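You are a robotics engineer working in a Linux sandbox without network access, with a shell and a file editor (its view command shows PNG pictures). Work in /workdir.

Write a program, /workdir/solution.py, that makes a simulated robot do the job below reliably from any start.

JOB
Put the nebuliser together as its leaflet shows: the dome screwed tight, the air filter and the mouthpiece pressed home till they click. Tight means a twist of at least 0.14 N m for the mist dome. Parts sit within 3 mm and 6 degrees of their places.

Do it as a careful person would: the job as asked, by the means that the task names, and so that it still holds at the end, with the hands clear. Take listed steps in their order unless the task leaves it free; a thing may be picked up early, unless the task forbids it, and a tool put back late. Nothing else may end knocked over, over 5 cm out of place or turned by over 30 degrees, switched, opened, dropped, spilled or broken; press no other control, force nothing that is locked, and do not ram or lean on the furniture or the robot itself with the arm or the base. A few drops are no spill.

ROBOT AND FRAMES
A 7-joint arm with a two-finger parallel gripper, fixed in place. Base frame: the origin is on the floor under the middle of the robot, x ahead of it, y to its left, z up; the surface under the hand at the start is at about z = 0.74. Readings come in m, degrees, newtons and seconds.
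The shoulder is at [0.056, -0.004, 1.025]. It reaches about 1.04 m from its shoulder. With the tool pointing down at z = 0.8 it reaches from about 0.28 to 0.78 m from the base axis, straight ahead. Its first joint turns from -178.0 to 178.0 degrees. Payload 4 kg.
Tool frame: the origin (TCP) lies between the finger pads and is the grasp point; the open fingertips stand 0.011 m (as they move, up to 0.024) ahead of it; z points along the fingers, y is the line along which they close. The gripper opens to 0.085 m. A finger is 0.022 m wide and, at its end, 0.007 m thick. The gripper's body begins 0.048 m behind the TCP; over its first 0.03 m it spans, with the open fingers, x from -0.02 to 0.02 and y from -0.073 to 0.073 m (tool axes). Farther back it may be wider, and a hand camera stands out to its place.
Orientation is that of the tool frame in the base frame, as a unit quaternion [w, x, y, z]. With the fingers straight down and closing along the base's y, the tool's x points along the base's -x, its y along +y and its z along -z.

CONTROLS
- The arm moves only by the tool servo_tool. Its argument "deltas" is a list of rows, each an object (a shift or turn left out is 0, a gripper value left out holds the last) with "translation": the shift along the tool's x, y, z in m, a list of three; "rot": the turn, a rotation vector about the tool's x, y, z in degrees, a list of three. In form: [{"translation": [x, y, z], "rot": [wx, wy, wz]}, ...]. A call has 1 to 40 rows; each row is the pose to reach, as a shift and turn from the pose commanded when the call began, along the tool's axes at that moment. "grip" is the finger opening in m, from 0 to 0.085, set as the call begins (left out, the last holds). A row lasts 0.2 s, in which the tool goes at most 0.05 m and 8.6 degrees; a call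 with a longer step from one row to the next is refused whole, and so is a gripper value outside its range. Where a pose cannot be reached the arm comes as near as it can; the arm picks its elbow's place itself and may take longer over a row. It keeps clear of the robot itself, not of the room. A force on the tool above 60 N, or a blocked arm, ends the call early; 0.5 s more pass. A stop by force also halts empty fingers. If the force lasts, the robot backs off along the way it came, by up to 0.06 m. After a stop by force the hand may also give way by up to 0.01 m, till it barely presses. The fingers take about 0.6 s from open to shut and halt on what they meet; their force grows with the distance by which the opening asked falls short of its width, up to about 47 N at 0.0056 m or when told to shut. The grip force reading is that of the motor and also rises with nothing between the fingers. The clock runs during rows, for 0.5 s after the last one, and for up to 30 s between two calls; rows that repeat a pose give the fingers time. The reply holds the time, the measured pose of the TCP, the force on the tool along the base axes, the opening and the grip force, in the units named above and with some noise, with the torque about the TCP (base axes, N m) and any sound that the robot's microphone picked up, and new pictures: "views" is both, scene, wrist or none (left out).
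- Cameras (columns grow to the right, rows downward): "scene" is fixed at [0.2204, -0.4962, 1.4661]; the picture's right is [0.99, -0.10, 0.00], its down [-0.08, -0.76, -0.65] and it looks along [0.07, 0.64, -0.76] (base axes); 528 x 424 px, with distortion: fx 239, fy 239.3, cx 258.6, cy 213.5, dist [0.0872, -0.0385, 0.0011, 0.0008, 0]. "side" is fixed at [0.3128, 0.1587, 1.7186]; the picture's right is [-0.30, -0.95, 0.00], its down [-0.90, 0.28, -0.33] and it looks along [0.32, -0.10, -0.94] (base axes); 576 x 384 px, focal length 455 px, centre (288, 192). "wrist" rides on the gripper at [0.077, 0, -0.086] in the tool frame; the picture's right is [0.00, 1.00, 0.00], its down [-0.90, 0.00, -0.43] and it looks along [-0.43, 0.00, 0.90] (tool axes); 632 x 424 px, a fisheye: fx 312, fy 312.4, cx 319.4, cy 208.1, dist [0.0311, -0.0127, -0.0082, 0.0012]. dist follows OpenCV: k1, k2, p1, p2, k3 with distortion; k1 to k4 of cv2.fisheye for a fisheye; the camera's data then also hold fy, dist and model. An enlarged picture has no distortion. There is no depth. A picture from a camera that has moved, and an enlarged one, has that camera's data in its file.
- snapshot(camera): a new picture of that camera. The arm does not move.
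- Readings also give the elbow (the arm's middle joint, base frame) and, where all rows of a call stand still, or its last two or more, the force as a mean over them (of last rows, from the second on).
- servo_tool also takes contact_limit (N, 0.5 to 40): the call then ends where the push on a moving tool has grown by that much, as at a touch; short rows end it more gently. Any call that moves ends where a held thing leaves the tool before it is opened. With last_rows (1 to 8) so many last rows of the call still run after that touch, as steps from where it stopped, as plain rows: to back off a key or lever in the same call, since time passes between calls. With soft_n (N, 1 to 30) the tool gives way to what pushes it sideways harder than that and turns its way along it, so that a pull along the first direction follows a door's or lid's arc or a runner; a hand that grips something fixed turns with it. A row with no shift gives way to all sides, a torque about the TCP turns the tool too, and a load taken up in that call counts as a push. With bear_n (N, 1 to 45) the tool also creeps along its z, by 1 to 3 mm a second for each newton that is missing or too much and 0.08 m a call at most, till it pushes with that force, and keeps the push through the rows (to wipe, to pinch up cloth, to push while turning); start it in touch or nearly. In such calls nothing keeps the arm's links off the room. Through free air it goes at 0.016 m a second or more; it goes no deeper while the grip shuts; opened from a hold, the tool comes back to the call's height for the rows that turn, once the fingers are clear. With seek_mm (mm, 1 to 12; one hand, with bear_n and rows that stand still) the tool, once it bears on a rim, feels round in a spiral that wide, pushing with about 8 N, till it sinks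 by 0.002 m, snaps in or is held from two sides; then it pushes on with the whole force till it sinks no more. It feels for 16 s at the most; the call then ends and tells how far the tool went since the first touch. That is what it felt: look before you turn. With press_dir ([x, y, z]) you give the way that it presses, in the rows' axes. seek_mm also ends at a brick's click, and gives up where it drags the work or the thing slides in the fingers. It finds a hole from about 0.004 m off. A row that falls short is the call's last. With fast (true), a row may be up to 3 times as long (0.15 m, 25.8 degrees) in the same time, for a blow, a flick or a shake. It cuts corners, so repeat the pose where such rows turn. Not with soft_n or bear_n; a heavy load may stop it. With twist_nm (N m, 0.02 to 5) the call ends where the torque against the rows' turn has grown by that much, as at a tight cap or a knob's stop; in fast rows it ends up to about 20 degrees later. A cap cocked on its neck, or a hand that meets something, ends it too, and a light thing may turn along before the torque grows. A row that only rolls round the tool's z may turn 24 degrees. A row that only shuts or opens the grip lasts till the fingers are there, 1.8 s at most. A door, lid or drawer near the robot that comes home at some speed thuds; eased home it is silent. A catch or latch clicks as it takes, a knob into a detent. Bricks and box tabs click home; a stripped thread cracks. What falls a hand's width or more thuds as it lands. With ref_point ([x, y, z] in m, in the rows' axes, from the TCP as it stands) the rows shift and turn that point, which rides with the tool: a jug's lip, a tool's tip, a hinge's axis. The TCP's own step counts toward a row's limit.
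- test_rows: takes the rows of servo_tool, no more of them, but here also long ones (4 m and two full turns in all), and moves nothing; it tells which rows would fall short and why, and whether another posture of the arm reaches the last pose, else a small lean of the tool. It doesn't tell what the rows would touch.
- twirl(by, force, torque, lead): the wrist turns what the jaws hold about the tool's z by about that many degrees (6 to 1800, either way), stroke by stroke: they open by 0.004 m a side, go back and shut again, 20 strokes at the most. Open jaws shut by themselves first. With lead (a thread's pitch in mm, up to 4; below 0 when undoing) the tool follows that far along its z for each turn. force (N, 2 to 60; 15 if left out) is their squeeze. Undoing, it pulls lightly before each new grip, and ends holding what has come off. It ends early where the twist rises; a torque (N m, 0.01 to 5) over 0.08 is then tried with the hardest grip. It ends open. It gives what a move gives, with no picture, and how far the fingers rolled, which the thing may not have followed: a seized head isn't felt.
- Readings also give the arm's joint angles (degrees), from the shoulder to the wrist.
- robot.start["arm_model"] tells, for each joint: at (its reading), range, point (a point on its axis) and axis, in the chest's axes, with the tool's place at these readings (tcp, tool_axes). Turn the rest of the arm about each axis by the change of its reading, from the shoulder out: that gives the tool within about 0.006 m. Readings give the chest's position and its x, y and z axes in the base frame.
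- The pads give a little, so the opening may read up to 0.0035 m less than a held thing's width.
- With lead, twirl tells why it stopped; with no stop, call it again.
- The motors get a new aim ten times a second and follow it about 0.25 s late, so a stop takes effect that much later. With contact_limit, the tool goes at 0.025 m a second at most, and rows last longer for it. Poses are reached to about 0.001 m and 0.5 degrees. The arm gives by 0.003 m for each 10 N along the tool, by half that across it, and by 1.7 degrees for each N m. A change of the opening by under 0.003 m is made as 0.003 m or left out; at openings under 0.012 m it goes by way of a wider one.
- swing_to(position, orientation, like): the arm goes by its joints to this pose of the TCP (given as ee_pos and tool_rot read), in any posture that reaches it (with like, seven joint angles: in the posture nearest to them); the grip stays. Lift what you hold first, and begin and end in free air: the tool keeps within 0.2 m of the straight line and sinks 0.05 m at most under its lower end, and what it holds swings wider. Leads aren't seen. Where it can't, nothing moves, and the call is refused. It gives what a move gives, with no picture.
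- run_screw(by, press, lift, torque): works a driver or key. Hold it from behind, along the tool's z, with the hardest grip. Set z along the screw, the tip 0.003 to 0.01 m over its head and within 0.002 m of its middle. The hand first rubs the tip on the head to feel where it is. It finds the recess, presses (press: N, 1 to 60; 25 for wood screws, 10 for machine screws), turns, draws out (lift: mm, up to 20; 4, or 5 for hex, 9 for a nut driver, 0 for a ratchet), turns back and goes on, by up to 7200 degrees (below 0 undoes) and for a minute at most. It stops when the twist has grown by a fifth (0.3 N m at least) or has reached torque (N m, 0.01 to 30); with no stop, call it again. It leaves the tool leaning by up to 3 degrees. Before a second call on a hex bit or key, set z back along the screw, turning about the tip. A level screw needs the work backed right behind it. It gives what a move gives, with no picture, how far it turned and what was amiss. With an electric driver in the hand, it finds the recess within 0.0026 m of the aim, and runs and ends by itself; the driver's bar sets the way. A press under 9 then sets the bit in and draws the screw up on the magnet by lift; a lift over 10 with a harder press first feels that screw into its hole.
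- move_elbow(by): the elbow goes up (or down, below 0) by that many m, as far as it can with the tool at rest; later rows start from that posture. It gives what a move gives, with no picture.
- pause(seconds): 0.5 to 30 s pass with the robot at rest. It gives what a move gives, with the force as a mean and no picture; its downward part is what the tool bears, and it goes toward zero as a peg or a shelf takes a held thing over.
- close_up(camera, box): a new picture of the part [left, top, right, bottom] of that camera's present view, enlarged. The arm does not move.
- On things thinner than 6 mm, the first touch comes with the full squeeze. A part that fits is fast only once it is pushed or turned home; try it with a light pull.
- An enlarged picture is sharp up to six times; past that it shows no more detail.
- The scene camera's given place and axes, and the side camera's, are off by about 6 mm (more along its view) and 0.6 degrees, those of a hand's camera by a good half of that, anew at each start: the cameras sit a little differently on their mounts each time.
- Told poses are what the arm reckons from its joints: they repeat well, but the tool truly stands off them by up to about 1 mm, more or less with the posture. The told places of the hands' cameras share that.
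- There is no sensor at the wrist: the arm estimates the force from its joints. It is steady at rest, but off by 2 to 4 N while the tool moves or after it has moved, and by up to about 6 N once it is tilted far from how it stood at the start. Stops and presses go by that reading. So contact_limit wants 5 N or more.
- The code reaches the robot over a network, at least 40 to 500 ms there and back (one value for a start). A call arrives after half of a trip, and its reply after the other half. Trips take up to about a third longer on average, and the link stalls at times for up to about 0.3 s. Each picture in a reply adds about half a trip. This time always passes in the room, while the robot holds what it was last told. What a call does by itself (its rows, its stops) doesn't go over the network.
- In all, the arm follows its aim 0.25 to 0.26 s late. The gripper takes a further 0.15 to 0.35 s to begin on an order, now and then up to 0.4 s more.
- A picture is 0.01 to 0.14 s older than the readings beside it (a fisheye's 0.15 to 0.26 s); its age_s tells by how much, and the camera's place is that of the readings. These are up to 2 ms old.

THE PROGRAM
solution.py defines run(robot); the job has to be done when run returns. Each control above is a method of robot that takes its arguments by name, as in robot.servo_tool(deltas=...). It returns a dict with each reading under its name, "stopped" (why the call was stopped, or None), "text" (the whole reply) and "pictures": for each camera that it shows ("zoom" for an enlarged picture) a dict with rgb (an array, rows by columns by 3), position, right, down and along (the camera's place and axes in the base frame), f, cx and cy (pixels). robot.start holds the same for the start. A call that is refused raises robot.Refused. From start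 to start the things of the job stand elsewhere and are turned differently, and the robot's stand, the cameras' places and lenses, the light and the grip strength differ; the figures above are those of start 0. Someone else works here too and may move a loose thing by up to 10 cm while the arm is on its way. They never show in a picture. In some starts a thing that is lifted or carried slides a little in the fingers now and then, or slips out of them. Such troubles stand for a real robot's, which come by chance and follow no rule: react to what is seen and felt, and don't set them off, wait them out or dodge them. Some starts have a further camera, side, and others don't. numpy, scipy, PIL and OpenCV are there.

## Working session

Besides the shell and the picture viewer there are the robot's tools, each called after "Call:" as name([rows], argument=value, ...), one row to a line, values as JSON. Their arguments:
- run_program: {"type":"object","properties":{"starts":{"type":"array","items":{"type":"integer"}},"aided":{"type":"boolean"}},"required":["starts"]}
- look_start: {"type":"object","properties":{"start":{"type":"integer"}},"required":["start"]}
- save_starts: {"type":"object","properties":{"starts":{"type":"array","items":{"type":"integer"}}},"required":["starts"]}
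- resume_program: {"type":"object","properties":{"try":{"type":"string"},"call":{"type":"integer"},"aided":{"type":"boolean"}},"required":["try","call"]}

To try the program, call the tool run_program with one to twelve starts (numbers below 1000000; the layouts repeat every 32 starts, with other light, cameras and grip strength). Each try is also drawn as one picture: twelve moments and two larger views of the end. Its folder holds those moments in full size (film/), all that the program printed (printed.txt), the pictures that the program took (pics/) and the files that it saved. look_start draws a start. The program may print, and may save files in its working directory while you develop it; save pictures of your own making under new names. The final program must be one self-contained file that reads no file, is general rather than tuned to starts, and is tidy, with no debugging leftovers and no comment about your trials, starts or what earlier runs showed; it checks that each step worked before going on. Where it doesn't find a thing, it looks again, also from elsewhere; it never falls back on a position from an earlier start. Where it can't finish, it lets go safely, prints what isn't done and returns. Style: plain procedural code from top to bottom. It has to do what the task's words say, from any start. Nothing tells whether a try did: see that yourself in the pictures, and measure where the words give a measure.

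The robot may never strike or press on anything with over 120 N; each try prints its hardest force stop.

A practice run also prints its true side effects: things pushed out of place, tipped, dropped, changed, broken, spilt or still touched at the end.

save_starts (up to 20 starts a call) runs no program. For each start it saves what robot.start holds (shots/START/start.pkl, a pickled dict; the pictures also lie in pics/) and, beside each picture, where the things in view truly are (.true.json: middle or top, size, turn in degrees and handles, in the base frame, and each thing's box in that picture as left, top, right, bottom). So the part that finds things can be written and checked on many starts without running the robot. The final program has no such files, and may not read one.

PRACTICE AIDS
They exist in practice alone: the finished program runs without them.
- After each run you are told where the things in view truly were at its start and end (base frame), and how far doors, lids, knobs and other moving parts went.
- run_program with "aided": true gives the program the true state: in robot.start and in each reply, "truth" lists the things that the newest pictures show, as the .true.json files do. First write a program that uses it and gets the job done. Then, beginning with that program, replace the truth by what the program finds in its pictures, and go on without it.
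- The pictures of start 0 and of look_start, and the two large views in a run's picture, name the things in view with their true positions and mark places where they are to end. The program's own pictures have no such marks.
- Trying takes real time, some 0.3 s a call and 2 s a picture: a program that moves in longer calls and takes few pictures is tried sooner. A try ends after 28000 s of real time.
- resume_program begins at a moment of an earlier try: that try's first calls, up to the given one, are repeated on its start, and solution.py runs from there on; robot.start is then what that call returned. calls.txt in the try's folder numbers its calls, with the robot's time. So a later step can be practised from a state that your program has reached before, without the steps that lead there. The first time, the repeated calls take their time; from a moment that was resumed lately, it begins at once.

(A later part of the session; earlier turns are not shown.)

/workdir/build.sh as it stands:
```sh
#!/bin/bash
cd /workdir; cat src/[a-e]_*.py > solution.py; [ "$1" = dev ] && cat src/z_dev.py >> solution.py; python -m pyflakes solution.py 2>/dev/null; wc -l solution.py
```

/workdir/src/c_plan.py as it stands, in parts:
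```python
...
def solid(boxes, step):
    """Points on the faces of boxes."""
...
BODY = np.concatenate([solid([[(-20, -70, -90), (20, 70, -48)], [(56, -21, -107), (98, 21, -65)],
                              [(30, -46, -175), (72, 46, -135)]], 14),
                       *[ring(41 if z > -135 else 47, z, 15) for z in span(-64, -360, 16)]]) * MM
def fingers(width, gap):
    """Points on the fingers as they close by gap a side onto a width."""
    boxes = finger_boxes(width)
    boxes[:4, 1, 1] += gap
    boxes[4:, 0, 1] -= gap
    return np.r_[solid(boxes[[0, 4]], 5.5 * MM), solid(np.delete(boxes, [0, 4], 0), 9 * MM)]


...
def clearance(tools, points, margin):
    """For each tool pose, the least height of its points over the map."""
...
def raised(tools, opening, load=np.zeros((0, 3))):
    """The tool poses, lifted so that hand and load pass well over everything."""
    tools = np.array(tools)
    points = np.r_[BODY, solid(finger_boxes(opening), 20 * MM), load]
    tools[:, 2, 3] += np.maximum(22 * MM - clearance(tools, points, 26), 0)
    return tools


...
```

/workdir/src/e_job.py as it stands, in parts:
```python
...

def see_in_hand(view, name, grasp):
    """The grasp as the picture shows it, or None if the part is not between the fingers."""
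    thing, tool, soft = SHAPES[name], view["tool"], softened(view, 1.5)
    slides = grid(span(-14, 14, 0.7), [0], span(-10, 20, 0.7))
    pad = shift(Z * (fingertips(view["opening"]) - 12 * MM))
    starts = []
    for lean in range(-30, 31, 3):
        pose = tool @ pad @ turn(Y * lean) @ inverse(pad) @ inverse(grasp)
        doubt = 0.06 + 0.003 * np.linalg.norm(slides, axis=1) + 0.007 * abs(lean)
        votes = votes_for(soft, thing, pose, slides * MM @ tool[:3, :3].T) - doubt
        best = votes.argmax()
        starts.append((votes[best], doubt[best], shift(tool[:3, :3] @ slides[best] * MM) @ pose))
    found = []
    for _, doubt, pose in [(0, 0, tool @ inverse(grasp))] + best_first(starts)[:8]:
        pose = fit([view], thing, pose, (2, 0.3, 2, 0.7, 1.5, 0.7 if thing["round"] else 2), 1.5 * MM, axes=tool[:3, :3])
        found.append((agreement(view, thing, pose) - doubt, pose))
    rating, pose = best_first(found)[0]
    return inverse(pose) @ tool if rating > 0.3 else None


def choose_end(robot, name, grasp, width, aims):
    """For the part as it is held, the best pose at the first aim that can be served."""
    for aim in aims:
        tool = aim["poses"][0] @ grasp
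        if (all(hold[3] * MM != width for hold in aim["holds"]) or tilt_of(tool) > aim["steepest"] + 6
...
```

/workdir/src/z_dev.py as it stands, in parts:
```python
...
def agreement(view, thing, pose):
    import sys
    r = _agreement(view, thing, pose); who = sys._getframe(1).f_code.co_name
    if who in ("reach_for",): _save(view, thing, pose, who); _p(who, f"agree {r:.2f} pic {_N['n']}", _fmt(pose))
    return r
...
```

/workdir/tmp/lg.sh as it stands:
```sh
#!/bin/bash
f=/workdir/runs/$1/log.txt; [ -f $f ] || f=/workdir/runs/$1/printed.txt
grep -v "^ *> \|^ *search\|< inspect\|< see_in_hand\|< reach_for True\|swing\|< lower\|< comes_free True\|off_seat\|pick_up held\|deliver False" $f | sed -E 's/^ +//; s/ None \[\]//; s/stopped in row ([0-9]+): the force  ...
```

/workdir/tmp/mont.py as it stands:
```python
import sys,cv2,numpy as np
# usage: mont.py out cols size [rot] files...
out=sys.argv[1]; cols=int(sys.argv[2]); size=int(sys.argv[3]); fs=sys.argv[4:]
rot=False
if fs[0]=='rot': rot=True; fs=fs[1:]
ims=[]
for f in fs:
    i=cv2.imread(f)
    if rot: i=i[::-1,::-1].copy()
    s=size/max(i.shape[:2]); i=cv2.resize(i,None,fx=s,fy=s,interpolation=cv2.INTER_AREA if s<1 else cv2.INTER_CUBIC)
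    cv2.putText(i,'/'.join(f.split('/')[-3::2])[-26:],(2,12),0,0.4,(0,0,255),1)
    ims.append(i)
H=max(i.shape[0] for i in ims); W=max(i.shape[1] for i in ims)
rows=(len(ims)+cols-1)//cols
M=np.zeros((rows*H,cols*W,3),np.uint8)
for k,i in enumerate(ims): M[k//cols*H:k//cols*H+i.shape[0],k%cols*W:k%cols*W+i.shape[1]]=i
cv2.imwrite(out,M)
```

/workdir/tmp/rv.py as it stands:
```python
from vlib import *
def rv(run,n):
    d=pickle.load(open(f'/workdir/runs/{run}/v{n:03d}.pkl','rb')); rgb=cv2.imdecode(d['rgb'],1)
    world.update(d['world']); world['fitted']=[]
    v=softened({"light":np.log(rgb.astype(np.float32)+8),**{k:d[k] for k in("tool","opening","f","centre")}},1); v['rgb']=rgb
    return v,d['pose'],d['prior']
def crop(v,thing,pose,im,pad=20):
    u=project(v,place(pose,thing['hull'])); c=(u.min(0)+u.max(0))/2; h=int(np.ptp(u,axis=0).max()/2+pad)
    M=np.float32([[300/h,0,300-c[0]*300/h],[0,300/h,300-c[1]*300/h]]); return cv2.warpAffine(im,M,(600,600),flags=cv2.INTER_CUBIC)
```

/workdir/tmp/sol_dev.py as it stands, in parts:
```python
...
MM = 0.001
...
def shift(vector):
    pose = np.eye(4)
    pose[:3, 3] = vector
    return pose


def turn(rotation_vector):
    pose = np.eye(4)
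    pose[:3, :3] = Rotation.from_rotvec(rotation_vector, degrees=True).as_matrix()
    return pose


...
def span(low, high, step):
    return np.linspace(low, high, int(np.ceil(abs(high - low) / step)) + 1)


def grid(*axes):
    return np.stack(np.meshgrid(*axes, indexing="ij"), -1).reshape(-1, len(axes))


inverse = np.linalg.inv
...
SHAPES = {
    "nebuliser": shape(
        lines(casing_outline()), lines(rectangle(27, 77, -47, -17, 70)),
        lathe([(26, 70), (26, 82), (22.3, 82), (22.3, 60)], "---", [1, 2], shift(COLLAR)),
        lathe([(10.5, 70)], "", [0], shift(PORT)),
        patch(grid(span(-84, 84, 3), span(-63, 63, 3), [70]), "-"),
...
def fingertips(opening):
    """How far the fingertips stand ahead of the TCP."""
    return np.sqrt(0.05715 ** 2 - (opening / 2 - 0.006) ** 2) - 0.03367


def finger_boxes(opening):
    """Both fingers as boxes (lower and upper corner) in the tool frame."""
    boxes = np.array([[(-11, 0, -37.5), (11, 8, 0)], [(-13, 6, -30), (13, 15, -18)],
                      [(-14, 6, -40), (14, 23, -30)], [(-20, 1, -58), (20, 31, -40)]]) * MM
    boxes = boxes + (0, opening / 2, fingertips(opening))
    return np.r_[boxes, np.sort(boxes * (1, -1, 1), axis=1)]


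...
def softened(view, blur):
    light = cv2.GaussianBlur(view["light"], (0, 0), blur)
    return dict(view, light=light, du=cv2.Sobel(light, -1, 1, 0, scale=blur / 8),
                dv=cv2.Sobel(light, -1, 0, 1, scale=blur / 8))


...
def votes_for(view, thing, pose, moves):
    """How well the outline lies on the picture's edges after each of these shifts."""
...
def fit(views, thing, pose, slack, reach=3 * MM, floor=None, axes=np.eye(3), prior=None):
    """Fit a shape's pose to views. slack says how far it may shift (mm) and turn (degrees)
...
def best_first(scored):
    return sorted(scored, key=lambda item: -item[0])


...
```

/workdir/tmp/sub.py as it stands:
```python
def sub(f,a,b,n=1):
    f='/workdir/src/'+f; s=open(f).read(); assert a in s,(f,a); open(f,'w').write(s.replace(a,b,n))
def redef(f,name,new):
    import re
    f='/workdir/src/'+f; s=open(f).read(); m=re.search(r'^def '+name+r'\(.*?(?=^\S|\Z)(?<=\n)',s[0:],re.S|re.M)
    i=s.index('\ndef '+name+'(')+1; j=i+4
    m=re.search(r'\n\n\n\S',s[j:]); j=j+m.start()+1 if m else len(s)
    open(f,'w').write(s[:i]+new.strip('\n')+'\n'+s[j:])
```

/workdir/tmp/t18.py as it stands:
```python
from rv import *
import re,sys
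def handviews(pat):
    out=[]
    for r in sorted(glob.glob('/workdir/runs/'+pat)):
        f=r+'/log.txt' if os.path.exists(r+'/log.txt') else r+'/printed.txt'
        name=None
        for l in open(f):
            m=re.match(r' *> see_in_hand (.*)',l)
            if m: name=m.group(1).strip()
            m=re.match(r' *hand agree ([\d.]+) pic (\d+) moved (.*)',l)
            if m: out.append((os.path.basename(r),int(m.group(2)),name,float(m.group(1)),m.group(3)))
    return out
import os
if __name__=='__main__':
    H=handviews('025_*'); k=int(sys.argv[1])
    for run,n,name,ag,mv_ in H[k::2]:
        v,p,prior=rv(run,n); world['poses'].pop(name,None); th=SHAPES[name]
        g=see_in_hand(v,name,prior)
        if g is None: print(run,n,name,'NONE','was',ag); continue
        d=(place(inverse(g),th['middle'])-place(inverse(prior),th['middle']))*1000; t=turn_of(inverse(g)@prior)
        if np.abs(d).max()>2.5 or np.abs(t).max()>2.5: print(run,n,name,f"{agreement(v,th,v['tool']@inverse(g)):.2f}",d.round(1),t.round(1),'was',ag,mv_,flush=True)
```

View /workdir/tmp/m.png

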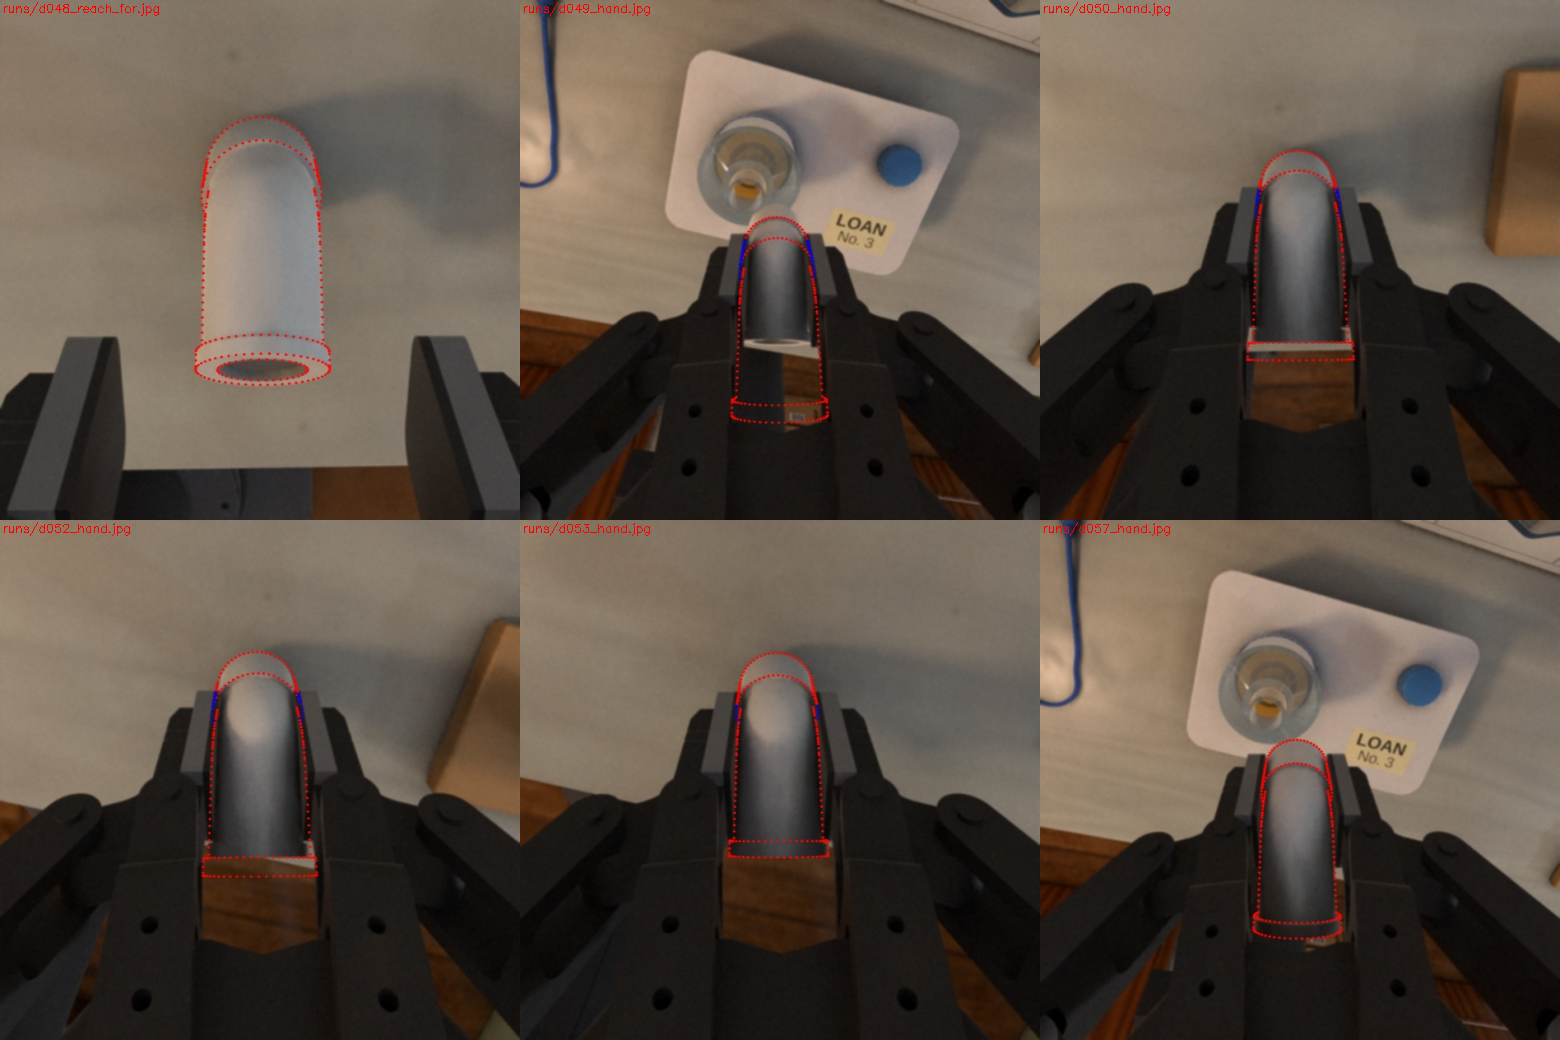

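```bash
cd /workdir/tmp; export OMP_NUM_THREADS=1; python - <<'E'
from sub import *
redef('e_job.py','see_in_hand','''
def see_in_hand(view, name, grasp):
    """The grasp as the picture shows it, or None if the part is not between the fingers.
    The part may have slid and tipped between the pads, most likely straight down."""
    thing, tool, soft = SHAPES[name], view["tool"], softened(view, 1.5)
    slides = grid(span(-16, 16, 0.7), [0], span(-10, 22, 0.7)) @ tool[:3, :3].T
    pad = shift(Z * (fingertips(view["opening"]) - 12 * MM))
    starts = []
    for lean in range(-30, 31, 3):
        pose = tool @ pad @ turn(Y * lean) @ inverse(pad) @ inverse(grasp)
        doubt = 0.06 + 0.003 * np.linalg.norm(slides, axis=1) + 0.007 * abs(lean)
        votes = votes_for(soft, thing, pose, slides * MM) - doubt
        best = votes.argmax()
        starts.append((votes[best], doubt[best], shift(slides[best] * MM) @ pose))
    down = -tool[:3, :3] @ (tool[2, :3] * (1, 0, 1))
    sunk = [(0, 0.04 * (depth > 0), shift(down * depth * MM) @ tool @ inverse(grasp)) for depth in range(0, 25, 2)]
    found = []
    for _, doubt, pose in sunk + best_first(starts)[:8]:
        pose = fit([view], thing, pose, (2, 0.3, 2, 0.7, 1.5, 0.7 if thing["round"] else 2), 1.5 * MM,
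                   axes=tool[:3, :3])
        found.append((agreement(view, thing, pose) - doubt, pose))
    rating, pose = best_first(found)[0]
    return inverse(pose) @ tool if rating > 0.3 else None
''')
sub('c_plan.py','''    """The tool poses, lifted so that hand and load pass well over everything."""
    tools = np.array(tools)
    points = np.r_[BODY, solid(finger_boxes(opening), 20 * MM), load]
    tools[:, 2, 3] += np.maximum(22 * MM - clearance(tools, points, 26), 0)
''','''    """The tool poses, lifted so that the hand passes well over everything, and the load
    does even if it slides down."""
    tools = np.array(tools)
    lift = 22 * MM - clearance(tools, np.r_[BODY, solid(finger_boxes(opening), 20 * MM)], 26)
    if len(load):
        lift = np.maximum(lift, 34 * MM - clearance(tools, load, 26))
    tools[:, 2, 3] += np.maximum(lift, 0)
''')
E
sed -i "s/H=handviews('025_\*')/H=handviews(sys.argv[2])/" t18.py
(python t18.py 0 '027_*' > o0.txt & python t18.py 1 '027_*' > o1.txt; wait); sort -V o0.txt o1.txt; cd ..;  grep -H "hand agree\|reach_for agree\|seen " runs/027_*/log.txt | sed -E 's|runs/027_start([0-9]+)/log.txt: *(.*) ([01]\.[0-9]+) pic ([0-9]+).*|\3 \2 s\1 p\4|' | sort -n | awk '$1<0.66' | tr '\n' ';'; r=runs/027_start15;  python tmp/mont.py tmp/m.png 3 520 $r/d027*.jpg $r/d033*.jpg $r/d034*.jpg
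```

```text
027_start13 12 medicine cup NONE was 0.02
027_start13 13 medicine cup NONE was 0.01
027_start15 11 air filter 0.79 [-0.  -0.   0.6] [-0.   3.2 -0. ] was 0.79 [-0.  -0.   0.6] [-0.   3.2 -0. ]
027_start15 29 mist dome 0.74 [-1.1 -0.1 10.4] [-0.1 -0.6  0.1] was 0.74 [-1.1 -0.1 10.4] [-0.1 -0.7  0.1]
027_start15 49 mouthpiece 0.67 [-3.8 -0.  22.6] [ 0.1 -0.7  0.6] was 0.44 [ 6.2  0.1 -6.3] [ 0.2 -3.8 -0.4]
027_start15 50 mouthpiece 0.81 [-5.6 -0.  21.3] [-0.1  1.   0.6] was 0.65 [ 0.   0.  11.7] [-0.2 -0.9 -0. ]
027_start15 52 mouthpiece 0.70 [-4.1  0.2  7.8] [0.5 0.6 0.6] was 0.58 [ 0.1 -0.  -0.1] [-0.  -0.1  0.1]
027_start15 53 mouthpiece 0.73 [-4.8  0.   8.7] [0.1 1.2 0.3] was 0.79 [-6.5  0.  10.7] [-0.   3.1  0.2]
027_start16 47 mouthpiece NONE was 0.19
027_start18 32 mist dome 0.80 [ 2.7 -0.  -1. ] [ 0.3 -0.7  0. ] was 0.8 [ 2.7 -0.  -1. ] [ 0.3 -0.7  0. ]
027_start20 29 mist dome 0.71 [-0.2 -0.1  0.5] [-0.1  2.7  0.1] was 0.71 [-0.2 -0.1  0.5] [-0.1  2.7  0.1]
0.00 reach_for agree s20 p5;0.01 hand agree s13 p13;0.02 hand agree s13 p12;0.19 hand agree s16 p47;0.44 hand agree s15 p49;0.50 reach_for agree s15 p33;0.51 hand agree s19 p46;0.58 hand agree s15 p34;0.58 hand agree s15 p52;0.59 reach_for agree s20 p36;0.60 reach_for agree s15 p37;0.62 hand agree s15 p51;0.62 reach_for agree s17 p27;0.63 reach_for agree s18 p31;0.64 hand agree s17 p47;0.64 reach_for agree s13 p42;0.65 hand agree s15 p50;0.65 hand agree s15 p57;0.65 hand agree s18 p43;
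```

View /workdir/tmp/m.png

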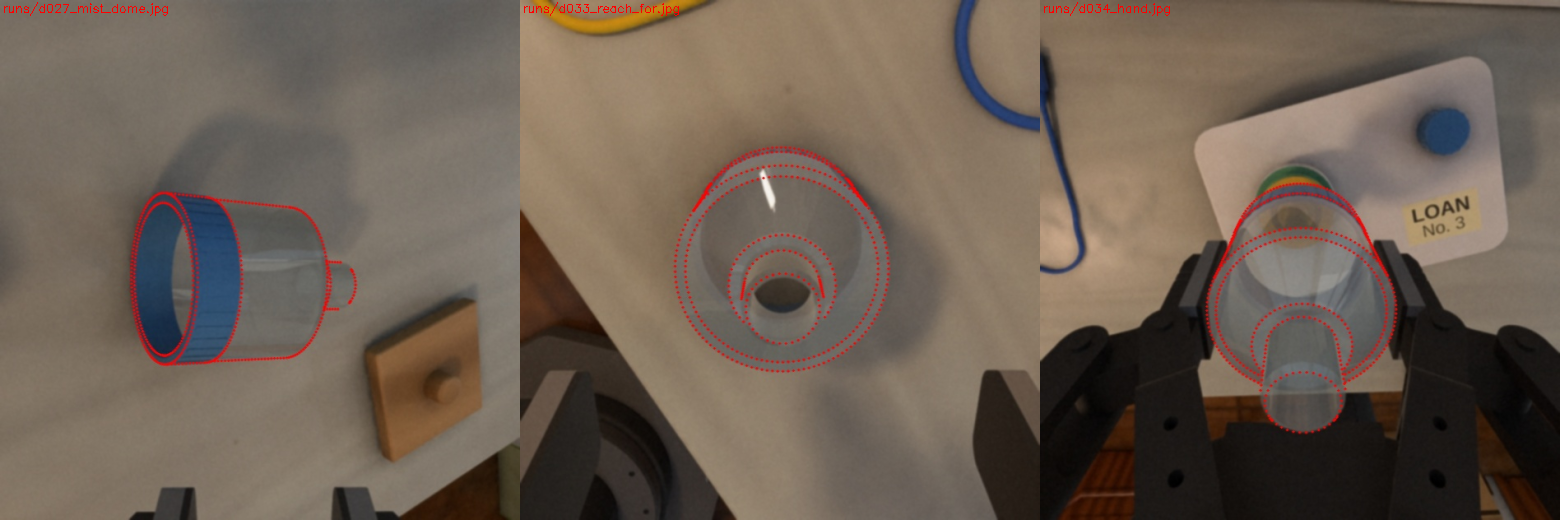

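```bash
cd /workdir; export OMP_NUM_THREADS=1; sed -i 's/for depth in range(0, 25, 2)\]/for depth in range(0, 31, 2)]/' src/e_job.py; r=runs/027_start; python tmp/mont.py tmp/m.png 4 400 ${r}13/d011*.jpg ${r}13/d012*.jpg ${r}13/d013*.jpg ${r}13/d015*.jpg ${r}16/d046*.jpg ${r}16/d047*.jpg ${r}19/d045*.jpg ${r}19/d046*.jpg; tmp/lg.sh 027_start13 | grep -v move_elbow | grep -A12 "pic 11 " | cut -c1-140; echo;  tmp/lg.sh 027_start16 | grep -v move_elbow | grep -B6 -A8 "pic 47 " | cut -c1-140; echo; tmp/lg.sh 027_start19 | grep -v move_elbow | grep -B3 -A6 "pic 46 " | cut -c1-140
```

```text
reach_for agree 0.96 pic 11 <[482.7 347.  740. ] z[0,0,1.0] x[1.0,0,0]>
< choose_end (<[554.6  10.9 796. ] z[0,0,1.0] x[0.95,0.31,0]>,0.0080,True)
hand agree 0.02 pic 12 moved [0. 0. 0.] [0. 0. 0.]
< choose_end (<[680. 190. 740.] z[0,0,1.0] x[0.97,0.26,0]>,0.0080,False)
hand agree 0.01 pic 13 moved [0. 0. 0.] [0. 0. 0.]
< search_askew (0.0098,<[709.8 145.6 772.1] z[0.83,0.24,-0.51] x[0.49,0.13,0.86]>)
UNSEEN medicine cup 0.00 pic 15 <[679.5 190.2 734.3] z[0,0,1.0] x[0.97,0.26,0]>
! 126 [0.6775,0.112,1.0776] F [2.8,-2.3,-0.1] w 0.0576 None ['OOR: row 6 (row 6: joint 6 at its end; short by 0.009 m and 0 degrees)']
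< find_all None
seen medicine cup 0.94 pic 17 <[493.5 290.4 753.9] z[-0.12,0.93,0.35] x[0.05,-0.35,0.94]>
< choose_move (<[ 8.2 -0.  53.5] z[-0.71,0,-0.71] x[-0.71,0,0.71]>,0.0420,0.0080)
reach_for agree 0.72 pic 18 <[494.  290.3 754.2] z[-0.12,0.93,0.35] x[0.04,-0.34,0.94]>
< choose_end (<[670. 200. 740.] z[0,0,1.0] x[0,-1.0,0]>,0.0080,False)

UNSEEN mouthpiece 0.01 pic 43 <[620.9 280.  740. ] z[0,0,1.0] x[1.0,0,0]>
< find_all None
seen mouthpiece 0.89 pic 45 <[679.6 277.4 754.8] z[0.28,0.96,-0.08] x[0.08,-0.11,-0.99]>
< choose_move (<[-15.8   0.    4.3] z[0.94,0,0.34] x[-0.34,0,0.94]>,0.0258,0.0080)
reach_for agree 0.91 pic 46 <[680.  277.4 755.3] z[0.28,0.96,-0.09] x[0.07,-0.11,-0.99]>
< choose_end (<[629.6 136.9 758.3] z[-0.26,0.96,-0.1] x[0.03,-0.1,-0.99]>,0.0080,False)
hand agree 0.19 pic 47 moved [0. 0. 0.] [0. 0. 0.]
! 382 [0.6284,0.1424,0.7961] F [1.6,0,-0.9] w 0.0252 TOUCH3
! 383 [0.6288,0.1424,0.7956] F [1.6,-1.1,-0.7] w 0.0252 TOUCH3
seen mouthpiece 0.84 pic 49 <[627.2  90.5 754.9] z[-0.01,1.0,-0.07] x[0.06,-0.07,-1.0]>
< choose_move (<[-16.4   0.   24.1] z[0.87,0,-0.5] x[0.5,0,0.87]>,0.0258,0.0080)
reach_for agree 0.91 pic 50 <[627.8  91.1 755.5] z[-0.01,1.0,-0.08] x[0.07,-0.08,-0.99]>
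< choose_end (<[696.3 166.3 740. ] z[0,0,1.0] x[0.71,-0.71,0]>,0.0080,False)
hand agree 0.84 pic 51 moved [0.2 0.3 0.3] [0.  0.3 1.1]
! 415 [0.6849,0.1788,0.7646] F [0.7,0.1,2.9] w 0.0255 TOUCH16

< choose_move (<[-10.9  -3.5  29.6] z[0.94,0.27,0.21] x[-0.34,0.75,0.57]>,0.0669,0.0080)
reach_for agree 0.89 pic 45 <[712.1  -4.4 763. ] z[0.34,-0.88,-0.32] x[-0.43,0.16,-0.89]>
< choose_end (<[561.8 342.  758.3] z[0.5,-0.86,-0.1] x[-0.05,0.09,-0.99]>,0.0080,False)
hand agree 0.51 pic 46 moved [-0.9  0.7  1.6] [ 0.   0.1 -1.7]
! 346 [0.5752,0.3142,0.7639] F [0.3,-0.7,2.7] w 0.058 stopped in row 19: the held thing left the tool; the commanded pose is []
seen mouthpiece 0.79 pic 48 <[548.5 344.2 753.9] z[0.71,-0.7,-0.05] x[-0.09,-0.01,-1.0]>
< choose_move (<[-17.6   0.   22.6] z[0.91,0,-0.42] x[0.42,0,0.91]>,0.0258,0.0080)
reach_for agree 0.95 pic 49 <[549.2 344.  755.3] z[0.72,-0.69,-0.08] x[-0.11,0,-0.99]>
< choose_end (<[542.3 375.5 740. ] z[0,0,1.0] x[-0.5,0.87,0]>,0.0080,False)
hand agree 0.89 pic 50 moved [0.1 0.3 0.9] [-0.  -0.1  0.7]
```

View /workdir/tmp/m.png

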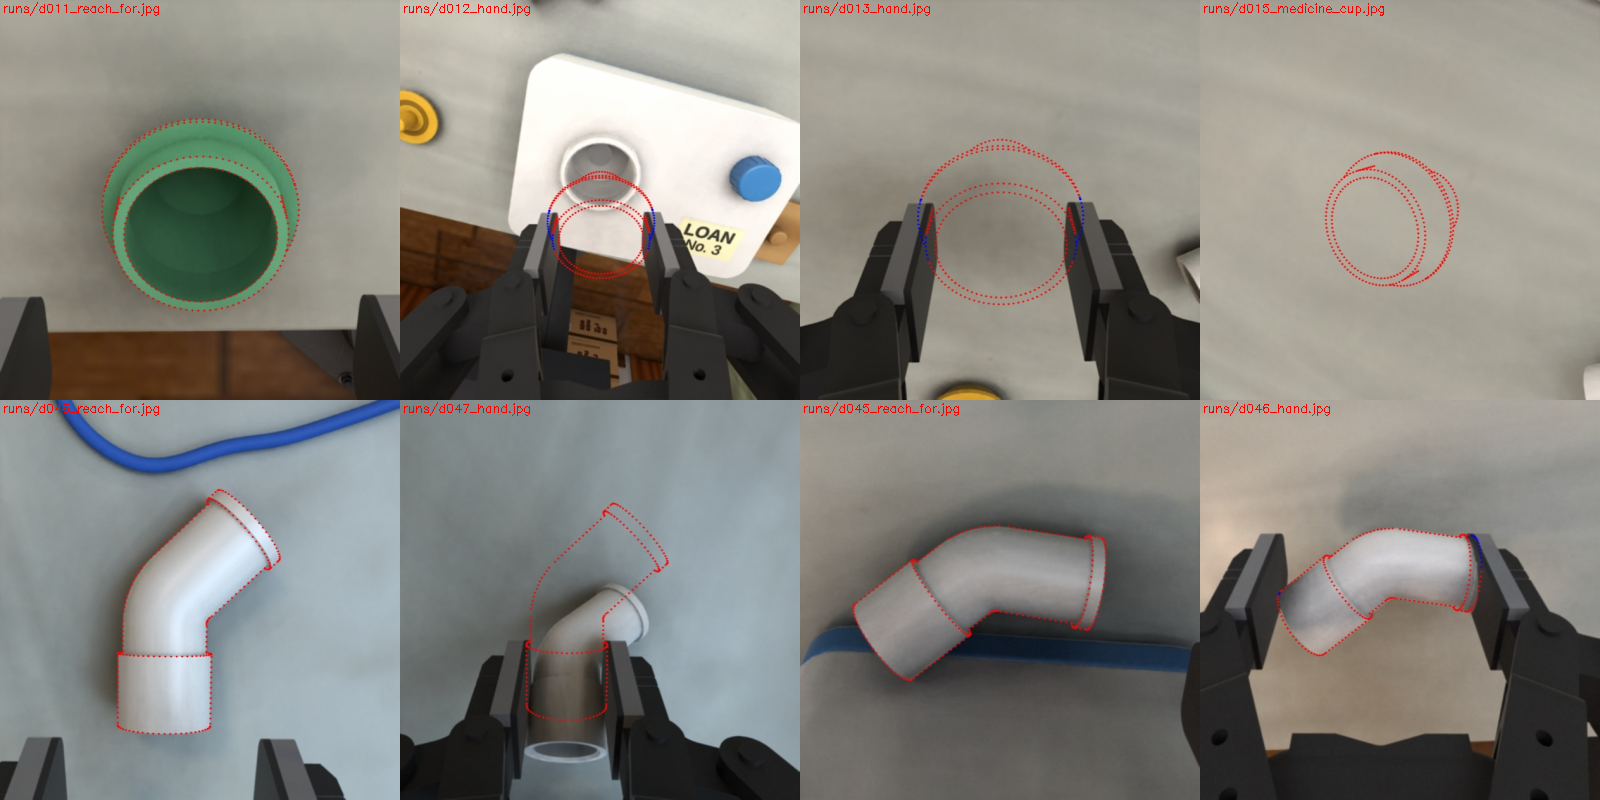

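```bash
cd /workdir; ./build.sh dev; cat > tmp/sum.sh <<'E'
#!/bin/bash
cd /workdir
for r in $(ls -d runs/$1_* | sort -V); do f=$r/log.txt; echo "$(basename $r): slip $(grep -c 'left the tool' $f) unseen $(grep -c UNSEEN $f) missed $(grep -c '< pick_up missed' $f) picks $(grep -c '< pick_up held' $f) seek $(grep -c '< feel_for' $f) nopress $(grep -c 'press_home False' $f) noplan $(grep -c 'choose_move None' $f) noend $(grep -c 'choose_end None' $f) screw $(grep -c '< screw_dome' $f) OOR $(grep 'out of reach' $f | grep -vc 'joint 6 at') limit $(grep -c 'passed its limit' $f) tw $(grep twists $f | tail -1 | sed -E 's/.*, ([^,]*, [^,]*)\]/\1/')"; done
E
chmod +x tmp/sum.sh; tmp/sum.sh 027
```

```text
1606 solution.py
027_start13: slip 0 unseen 1 missed 0 picks 9 seek 0 nopress 0 noplan 0 noend 0 screw 1 OOR 0 limit 0 tw 0.73, 0.74
027_start14: slip 0 unseen 0 missed 0 picks 7 seek 0 nopress 0 noplan 0 noend 0 screw 1 OOR 0 limit 0 tw 0.78, 0.64
027_start15: slip 1 unseen 1 missed 1 picks 9 seek 0 nopress 0 noplan 0 noend 4 screw 1 OOR 0 limit 1 tw 0.48, 0.67
027_start16: slip 2 unseen 1 missed 0 picks 10 seek 1 nopress 0 noplan 0 noend 0 screw 1 OOR 0 limit 0 tw 0.53, 0.57
027_start17: slip 0 unseen 0 missed 0 picks 8 seek 1 nopress 0 noplan 0 noend 0 screw 1 OOR 0 limit 0 tw 0.42, 0.63
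027_start18: slip 1 unseen 0 missed 0 picks 11 seek 0 nopress 0 noplan 0 noend 0 screw 1 OOR 0 limit 0 tw 0.46, 0.72
027_start19: slip 1 unseen 1 missed 1 picks 8 seek 0 nopress 0 noplan 0 noend 0 screw 1 OOR 0 limit 0 tw 0.65, 0.84
027_start20: slip 1 unseen 2 missed 1 picks 9 seek 0 nopress 0 noplan 0 noend 0 screw 1 OOR 0 limit 0 tw 0.71, 0.79
```

Call:
run_program(starts=[21,22,23,24,25,26,27,28,29,30,31])

```text
start 21: the program ran to its end; ended at 811 s after 398 calls; force stops 0; side effects: none; picture: runs/028_start21/film.png
truly, at the start (base frame, m): nebuliser middle [0.641, -0.138, 0.781], turned 8.0 degrees; medicine cup middle [0.552, 0.182, 0.76], turned 157.0 degrees; mist baffle middle [0.608, 0.084, 0.754], turned 87.0 degrees; air filter middle [0.611, -0.013, 0.754], turned 49.0 degrees; mist dome middle [0.734, -0.297, 0.769], turned -147.0 degrees; mouthpiece middle [0.508, -0.424, 0.752], turned -177.0 degrees; drying peg middle [0.6, -0.344, 0.752], turned -104.0 degrees
truly, at the end (base frame, m): nebuliser middle [0.641, -0.137, 0.781], turned 7.0 degrees; medicine cup middle [0.601, -0.137, 0.816], turned 163.0 degrees; mist baffle middle [0.601, -0.137, 0.843], turned 94.0 degrees; air filter middle [0.696, -0.105, 0.81], turned 71.0 degrees; mist dome middle [0.601, -0.137, 0.852], turned -143.0 degrees; mouthpiece middle [0.602, -0.144, 0.907], turned 7.0 degrees
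The nebuliser is assembled.

start 22: the program ran to its end; ended at 1743 s after 874 calls; force stops 0; side effects: none; picture: runs/028_start22/film.png
truly, at the start (base frame, m): nebuliser middle [0.603, 0.095, 0.781], turned 118.0 degrees; medicine cup middle [0.558, 0.328, 0.76], turned -34.0 degrees; mist baffle middle [0.678, 0.353, 0.754], turned -3.0 degrees; air filter middle [0.571, 0.248, 0.754], turned 148.0 degrees; mist dome middle [0.566, -0.249, 0.769], turned 4.0 degrees; mouthpiece middle [0.64, -0.089, 0.755], turned -68.0 degrees; drying peg middle [0.664, -0.149, 0.752], turned -93.0 degrees
truly, at the end (base frame, m): nebuliser middle [0.603, 0.095, 0.781], turned 116.0 degrees; medicine cup middle [0.616, 0.058, 0.816], turned -56.0 degrees; mist baffle middle [0.616, 0.058, 0.843], turned -52.0 degrees; air filter middle [0.554, 0.136, 0.81], turned 85.0 degrees; mist dome middle [0.616, 0.057, 0.852], turned -49.0 degrees; mouthpiece middle [0.622, 0.06, 0.907], turned 117.0 degrees; drying peg middle [0.665, -0.148, 0.752], turned -92.0 degrees
Not done: mouthpiece

start 23: the program ran to its end; ended at 1054 s after 469 calls; force stops 0; side effects: none; picture: runs/028_start23/film.png
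truly, at the start (base frame, m): nebuliser middle [0.583, 0.03, 0.781], turned 177.0 degrees; medicine cup middle [0.633, 0.177, 0.76], turned 158.0 degrees; mist baffle middle [0.693, 0.332, 0.754], turned -92.0 degrees; air filter middle [0.512, 0.138, 0.754], turned -117.0 degrees; mist dome middle [0.608, -0.244, 0.769], turned 116.0 degrees; mouthpiece middle [0.656, -0.162, 0.752], turned 162.0 degrees; blue lead middle [0.647, 0.424, 0.743]; yellow lead middle [0.542, 0.517, 0.743]; yellow plug middle [0.648, 0.491, 0.746], turned -90.0 degrees; blue plug middle [0.753, 0.399, 0.746], turned -90.0 degrees; yellow plug middle [0.648, 0.543, 0.746], turned -90.0 degrees; blue plug middle [0.753, 0.451, 0.746], turned -90.0 degrees
truly, at the end (base frame, m): nebuliser middle [0.583, 0.032, 0.781], turned 174.0 degrees; medicine cup middle [0.623, 0.022, 0.816], turned 158.0 degrees; mist baffle middle [0.623, 0.022, 0.843], turned -112.0 degrees; air filter middle [0.523, 0.012, 0.81], turned 147.0 degrees; mist dome middle [0.623, 0.023, 0.852], turned -26.0 degrees; mouthpiece middle [0.623, 0.029, 0.907], turned 174.0 degrees; drying peg middle [0.515, -0.18, 0.752], turned -90.0 degrees
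The nebuliser is assembled.

start 24: the program ran to its end; ended at 1885 s after 708 calls; force stops 0; side effects: neb mouth on the floor; picture: runs/028_start24/film.png
truly, at the start (base frame, m): nebuliser middle [0.688, -0.071, 0.781], turned -92.0 degrees; medicine cup middle [0.742, 0.147, 0.76], turned 79.0 degrees; mist baffle middle [0.666, 0.193, 0.754], turned 90.0 degrees; air filter middle [0.684, 0.353, 0.754], turned 77.0 degrees; mist dome middle [0.542, -0.275, 0.769], turned -83.0 degrees; mouthpiece middle [0.545, 0.144, 0.752], turned 166.0 degrees; drying peg middle [0.565, -0.18, 0.752], turned -90.0 degrees
truly, at the end (base frame, m): nebuliser middle [0.685, -0.07, 0.781], turned -91.0 degrees; medicine cup middle [0.691, -0.031, 0.816], turned 33.0 degrees; mist baffle middle [0.692, -0.031, 0.843], turned 89.0 degrees; air filter middle [0.71, -0.128, 0.81], turned 37.0 degrees; mist dome middle [0.69, -0.03, 0.852], turned -121.0 degrees; mouthpiece middle [0.467, 0.209, 0.012], turned -145.0 degrees; drying peg middle [0.565, -0.18, 0.752], turned -90.0 degrees
Not done: mouthpiece

start 25: the program ran to its end; ended at 876 s after 422 calls; force stops 0; side effects: none; picture: runs/028_start25/film.png
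truly, at the start (base frame, m): nebuliser middle [0.573, -0.08, 0.781], turned 89.0 degrees; medicine cup middle [0.771, 0.053, 0.76], turned 83.0 degrees; mist baffle middle [0.566, 0.222, 0.754], turned -168.0 degrees; air filter middle [0.667, 0.126, 0.754], turned -56.0 degrees; mist dome middle [0.765, -0.032, 0.769], turned -15.0 degrees; mouthpiece middle [0.607, 0.108, 0.752], turned 22.0 degrees; drying peg middle [0.565, -0.23, 0.752], turned -90.0 degrees
truly, at the end (base frame, m): nebuliser middle [0.573, -0.08, 0.781], turned 88.0 degrees; medicine cup middle [0.567, -0.119, 0.816], turned 97.0 degrees; mist baffle middle [0.567, -0.12, 0.843], turned 146.0 degrees; air filter middle [0.549, -0.021, 0.81], turned -21.0 degrees; mist dome middle [0.567, -0.12, 0.852], turned -40.0 degrees; mouthpiece middle [0.574, -0.12, 0.907], turned 88.0 degrees; drying peg middle [0.565, -0.23, 0.752], turned -90.0 degrees
The nebuliser is assembled.

start 26: the program ran to its end; ended at 981 s after 519 calls; force stops 0; side effects: none; picture: runs/028_start26/film.png
truly, at the start (base frame, m): nebuliser middle [0.529, 0.026, 0.781], turned 150.0 degrees; medicine cup middle [0.559, 0.264, 0.76], turned 37.0 degrees; mist baffle middle [0.434, 0.219, 0.754], turned 88.0 degrees; air filter middle [0.524, 0.175, 0.754], turned 72.0 degrees; mist dome middle [0.654, -0.229, 0.769], turned 167.0 degrees; mouthpiece middle [0.638, -0.115, 0.752], turned 13.0 degrees; drying peg middle [0.465, -0.23, 0.752], turned -90.0 degrees; nebuliser leaflet middle [0.847, -0.043, 0.873], turned -92.0 degrees
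truly, at the end (base frame, m): nebuliser middle [0.53, 0.026, 0.781], turned 149.0 degrees; medicine cup middle [0.562, 0.002, 0.816], turned 11.0 degrees; mist baffle middle [0.561, 0.002, 0.843], turned 58.0 degrees; air filter middle [0.467, 0.034, 0.81], turned 42.0 degrees; mist dome middle [0.562, 0.002, 0.852], turned 174.0 degrees; mouthpiece middle [0.565, 0.008, 0.907], turned 149.0 degrees; drying peg middle [0.465, -0.23, 0.752], turned -90.0 degrees
The nebuliser is assembled.

start 27: the program ran to its end; ended at 831 s after 419 calls; force stops 0; side effects: none; picture: runs/028_start27/film.png
truly, at the start (base frame, m): nebuliser middle [0.563, -0.064, 0.781], turned -100.0 degrees; medicine cup middle [0.678, 0.158, 0.76], turned 60.0 degrees; mist baffle middle [0.602, 0.209, 0.754], turned 6.0 degrees; air filter middle [0.644, 0.083, 0.754], turned 82.0 degrees; mist dome middle [0.641, -0.35, 0.769], turned -121.0 degrees; mouthpiece middle [0.686, -0.061, 0.752], turned -137.0 degrees; drying peg middle [0.515, -0.28, 0.752], turned -90.0 degrees
truly, at the end (base frame, m): nebuliser middle [0.564, -0.064, 0.781], turned -101.0 degrees; medicine cup middle [0.576, -0.026, 0.816], turned 59.0 degrees; mist baffle middle [0.576, -0.026, 0.843], turned 12.0 degrees; air filter middle [0.578, -0.126, 0.81], turned 86.0 degrees; mist dome middle [0.576, -0.025, 0.852], turned -169.0 degrees; mouthpiece middle [0.569, -0.024, 0.906], turned -101.0 degrees; drying peg middle [0.515, -0.28, 0.752], turned -90.0 degrees
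The nebuliser is assembled.

start 28: the program ran to its end; ended at 815 s after 423 calls; force stops 0; side effects: none; picture: runs/028_start28/film.png
truly, at the start (base frame, m): nebuliser middle [0.682, 0.065, 0.781], turned -108.0 degrees; medicine cup middle [0.526, -0.031, 0.76], turned -111.0 degrees; mist baffle middle [0.627, 0.241, 0.754], turned -149.0 degrees; air filter middle [0.6, 0.388, 0.754], turned -151.0 degrees; mist dome middle [0.623, -0.129, 0.769], turned -50.0 degrees; mouthpiece middle [0.588, -0.259, 0.757], turned 1.0 degrees; drying peg middle [0.64, -0.27, 0.752], turned -114.0 degrees
truly, at the end (base frame, m): nebuliser middle [0.682, 0.066, 0.781], turned -109.0 degrees; medicine cup middle [0.7, 0.102, 0.816], turned -123.0 degrees; mist baffle middle [0.699, 0.102, 0.843], turned -138.0 degrees; air filter middle [0.687, 0.003, 0.81], turned 175.0 degrees; mist dome middle [0.699, 0.102, 0.852], turned -64.0 degrees; mouthpiece middle [0.693, 0.104, 0.907], turned -108.0 degrees
The nebuliser is assembled.

start 29: the program ran to its end; ended at 1744 s after 934 calls; force stops 0; side effects: none; picture: runs/028_start29/film.png
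truly, at the start (base frame, m): nebuliser middle [0.67, -0.035, 0.781], turned -87.0 degrees; medicine cup middle [0.748, 0.163, 0.76], turned 62.0 degrees; mist baffle middle [0.648, 0.144, 0.754], turned -14.0 degrees; air filter middle [0.585, 0.243, 0.754], turned -160.0 degrees; mist dome middle [0.633, -0.224, 0.769], turned -104.0 degrees; mouthpiece middle [0.555, -0.069, 0.752], turned -53.0 degrees; yellow lead middle [0.592, 0.367, 0.743]; blue lead middle [0.697, 0.274, 0.743]; yellow plug middle [0.698, 0.341, 0.746], turned -90.0 degrees; yellow plug middle [0.698, 0.393, 0.746], turned -90.0 degrees
truly, at the end (base frame, m): nebuliser middle [0.666, -0.035, 0.781], turned -86.0 degrees; medicine cup middle [0.669, 0.004, 0.816], turned 21.0 degrees; mist baffle middle [0.67, 0.004, 0.843], turned 4.0 degrees; air filter middle [0.697, -0.091, 0.81], turned 136.0 degrees; mist dome middle [0.668, 0.005, 0.852], turned 50.0 degrees; mouthpiece middle [0.661, 0.004, 0.906], turned -86.0 degrees
The nebuliser is assembled.

start 30: the program ran to its end; ended at 964 s after 513 calls; force stops 0; side effects: none; picture: runs/028_start30/film.png
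truly, at the start (base frame, m): nebuliser middle [0.545, -0.158, 0.781], turned -62.0 degrees; medicine cup middle [0.431, 0.032, 0.76], turned -21.0 degrees; mist baffle middle [0.652, 0.185, 0.754], turned -98.0 degrees; air filter middle [0.498, 0.069, 0.754], turned -52.0 degrees; mist dome middle [0.619, -0.352, 0.769], turned 106.0 degrees; mouthpiece middle [0.422, -0.275, 0.752], turned -70.0 degrees; yellow lead middle [0.492, 0.367, 0.743]; blue lead middle [0.597, 0.274, 0.743]; yellow plug middle [0.598, 0.341, 0.746], turned -90.0 degrees; yellow plug middle [0.598, 0.393, 0.746], turned -90.0 degrees
truly, at the end (base frame, m): nebuliser middle [0.545, -0.158, 0.781], turned -64.0 degrees; medicine cup middle [0.532, -0.12, 0.816], turned -68.0 degrees; mist baffle middle [0.533, -0.12, 0.843], turned -166.0 degrees; air filter middle [0.594, -0.198, 0.81], turned -101.0 degrees; mist dome middle [0.532, -0.12, 0.852], turned -108.0 degrees; mouthpiece middle [0.526, -0.123, 0.906], turned -65.0 degrees
The nebuliser is assembled.

start 31: the program ran to its end; ended at 928 s after 480 calls; force stops 0; side effects: none; picture: runs/028_start31/film.png
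truly, at the start (base frame, m): nebuliser middle [0.553, -0.091, 0.781], turned 13.0 degrees; medicine cup middle [0.549, 0.122, 0.76], turned 22.0 degrees; mist baffle middle [0.687, 0.162, 0.754], turned 163.0 degrees; air filter middle [0.615, 0.181, 0.754], turned 149.0 degrees; mist dome middle [0.713, -0.066, 0.769], turned 83.0 degrees; mouthpiece middle [0.679, -0.186, 0.752], turned -175.0 degrees; drying peg middle [0.515, -0.28, 0.752], turned -90.0 degrees
truly, at the end (base frame, m): nebuliser middle [0.553, -0.091, 0.781], turned 11.0 degrees; medicine cup middle [0.512, -0.094, 0.816], turned 33.0 degrees; mist baffle middle [0.512, -0.094, 0.843], turned 157.0 degrees; air filter middle [0.605, -0.055, 0.81], turned 160.0 degrees; mist dome middle [0.513, -0.093, 0.852], turned 101.0 degrees; mouthpiece middle [0.514, -0.1, 0.907], turned 9.0 degrees; drying peg middle [0.515, -0.28, 0.752], turned -90.0 degrees
The nebuliser is assembled.
```

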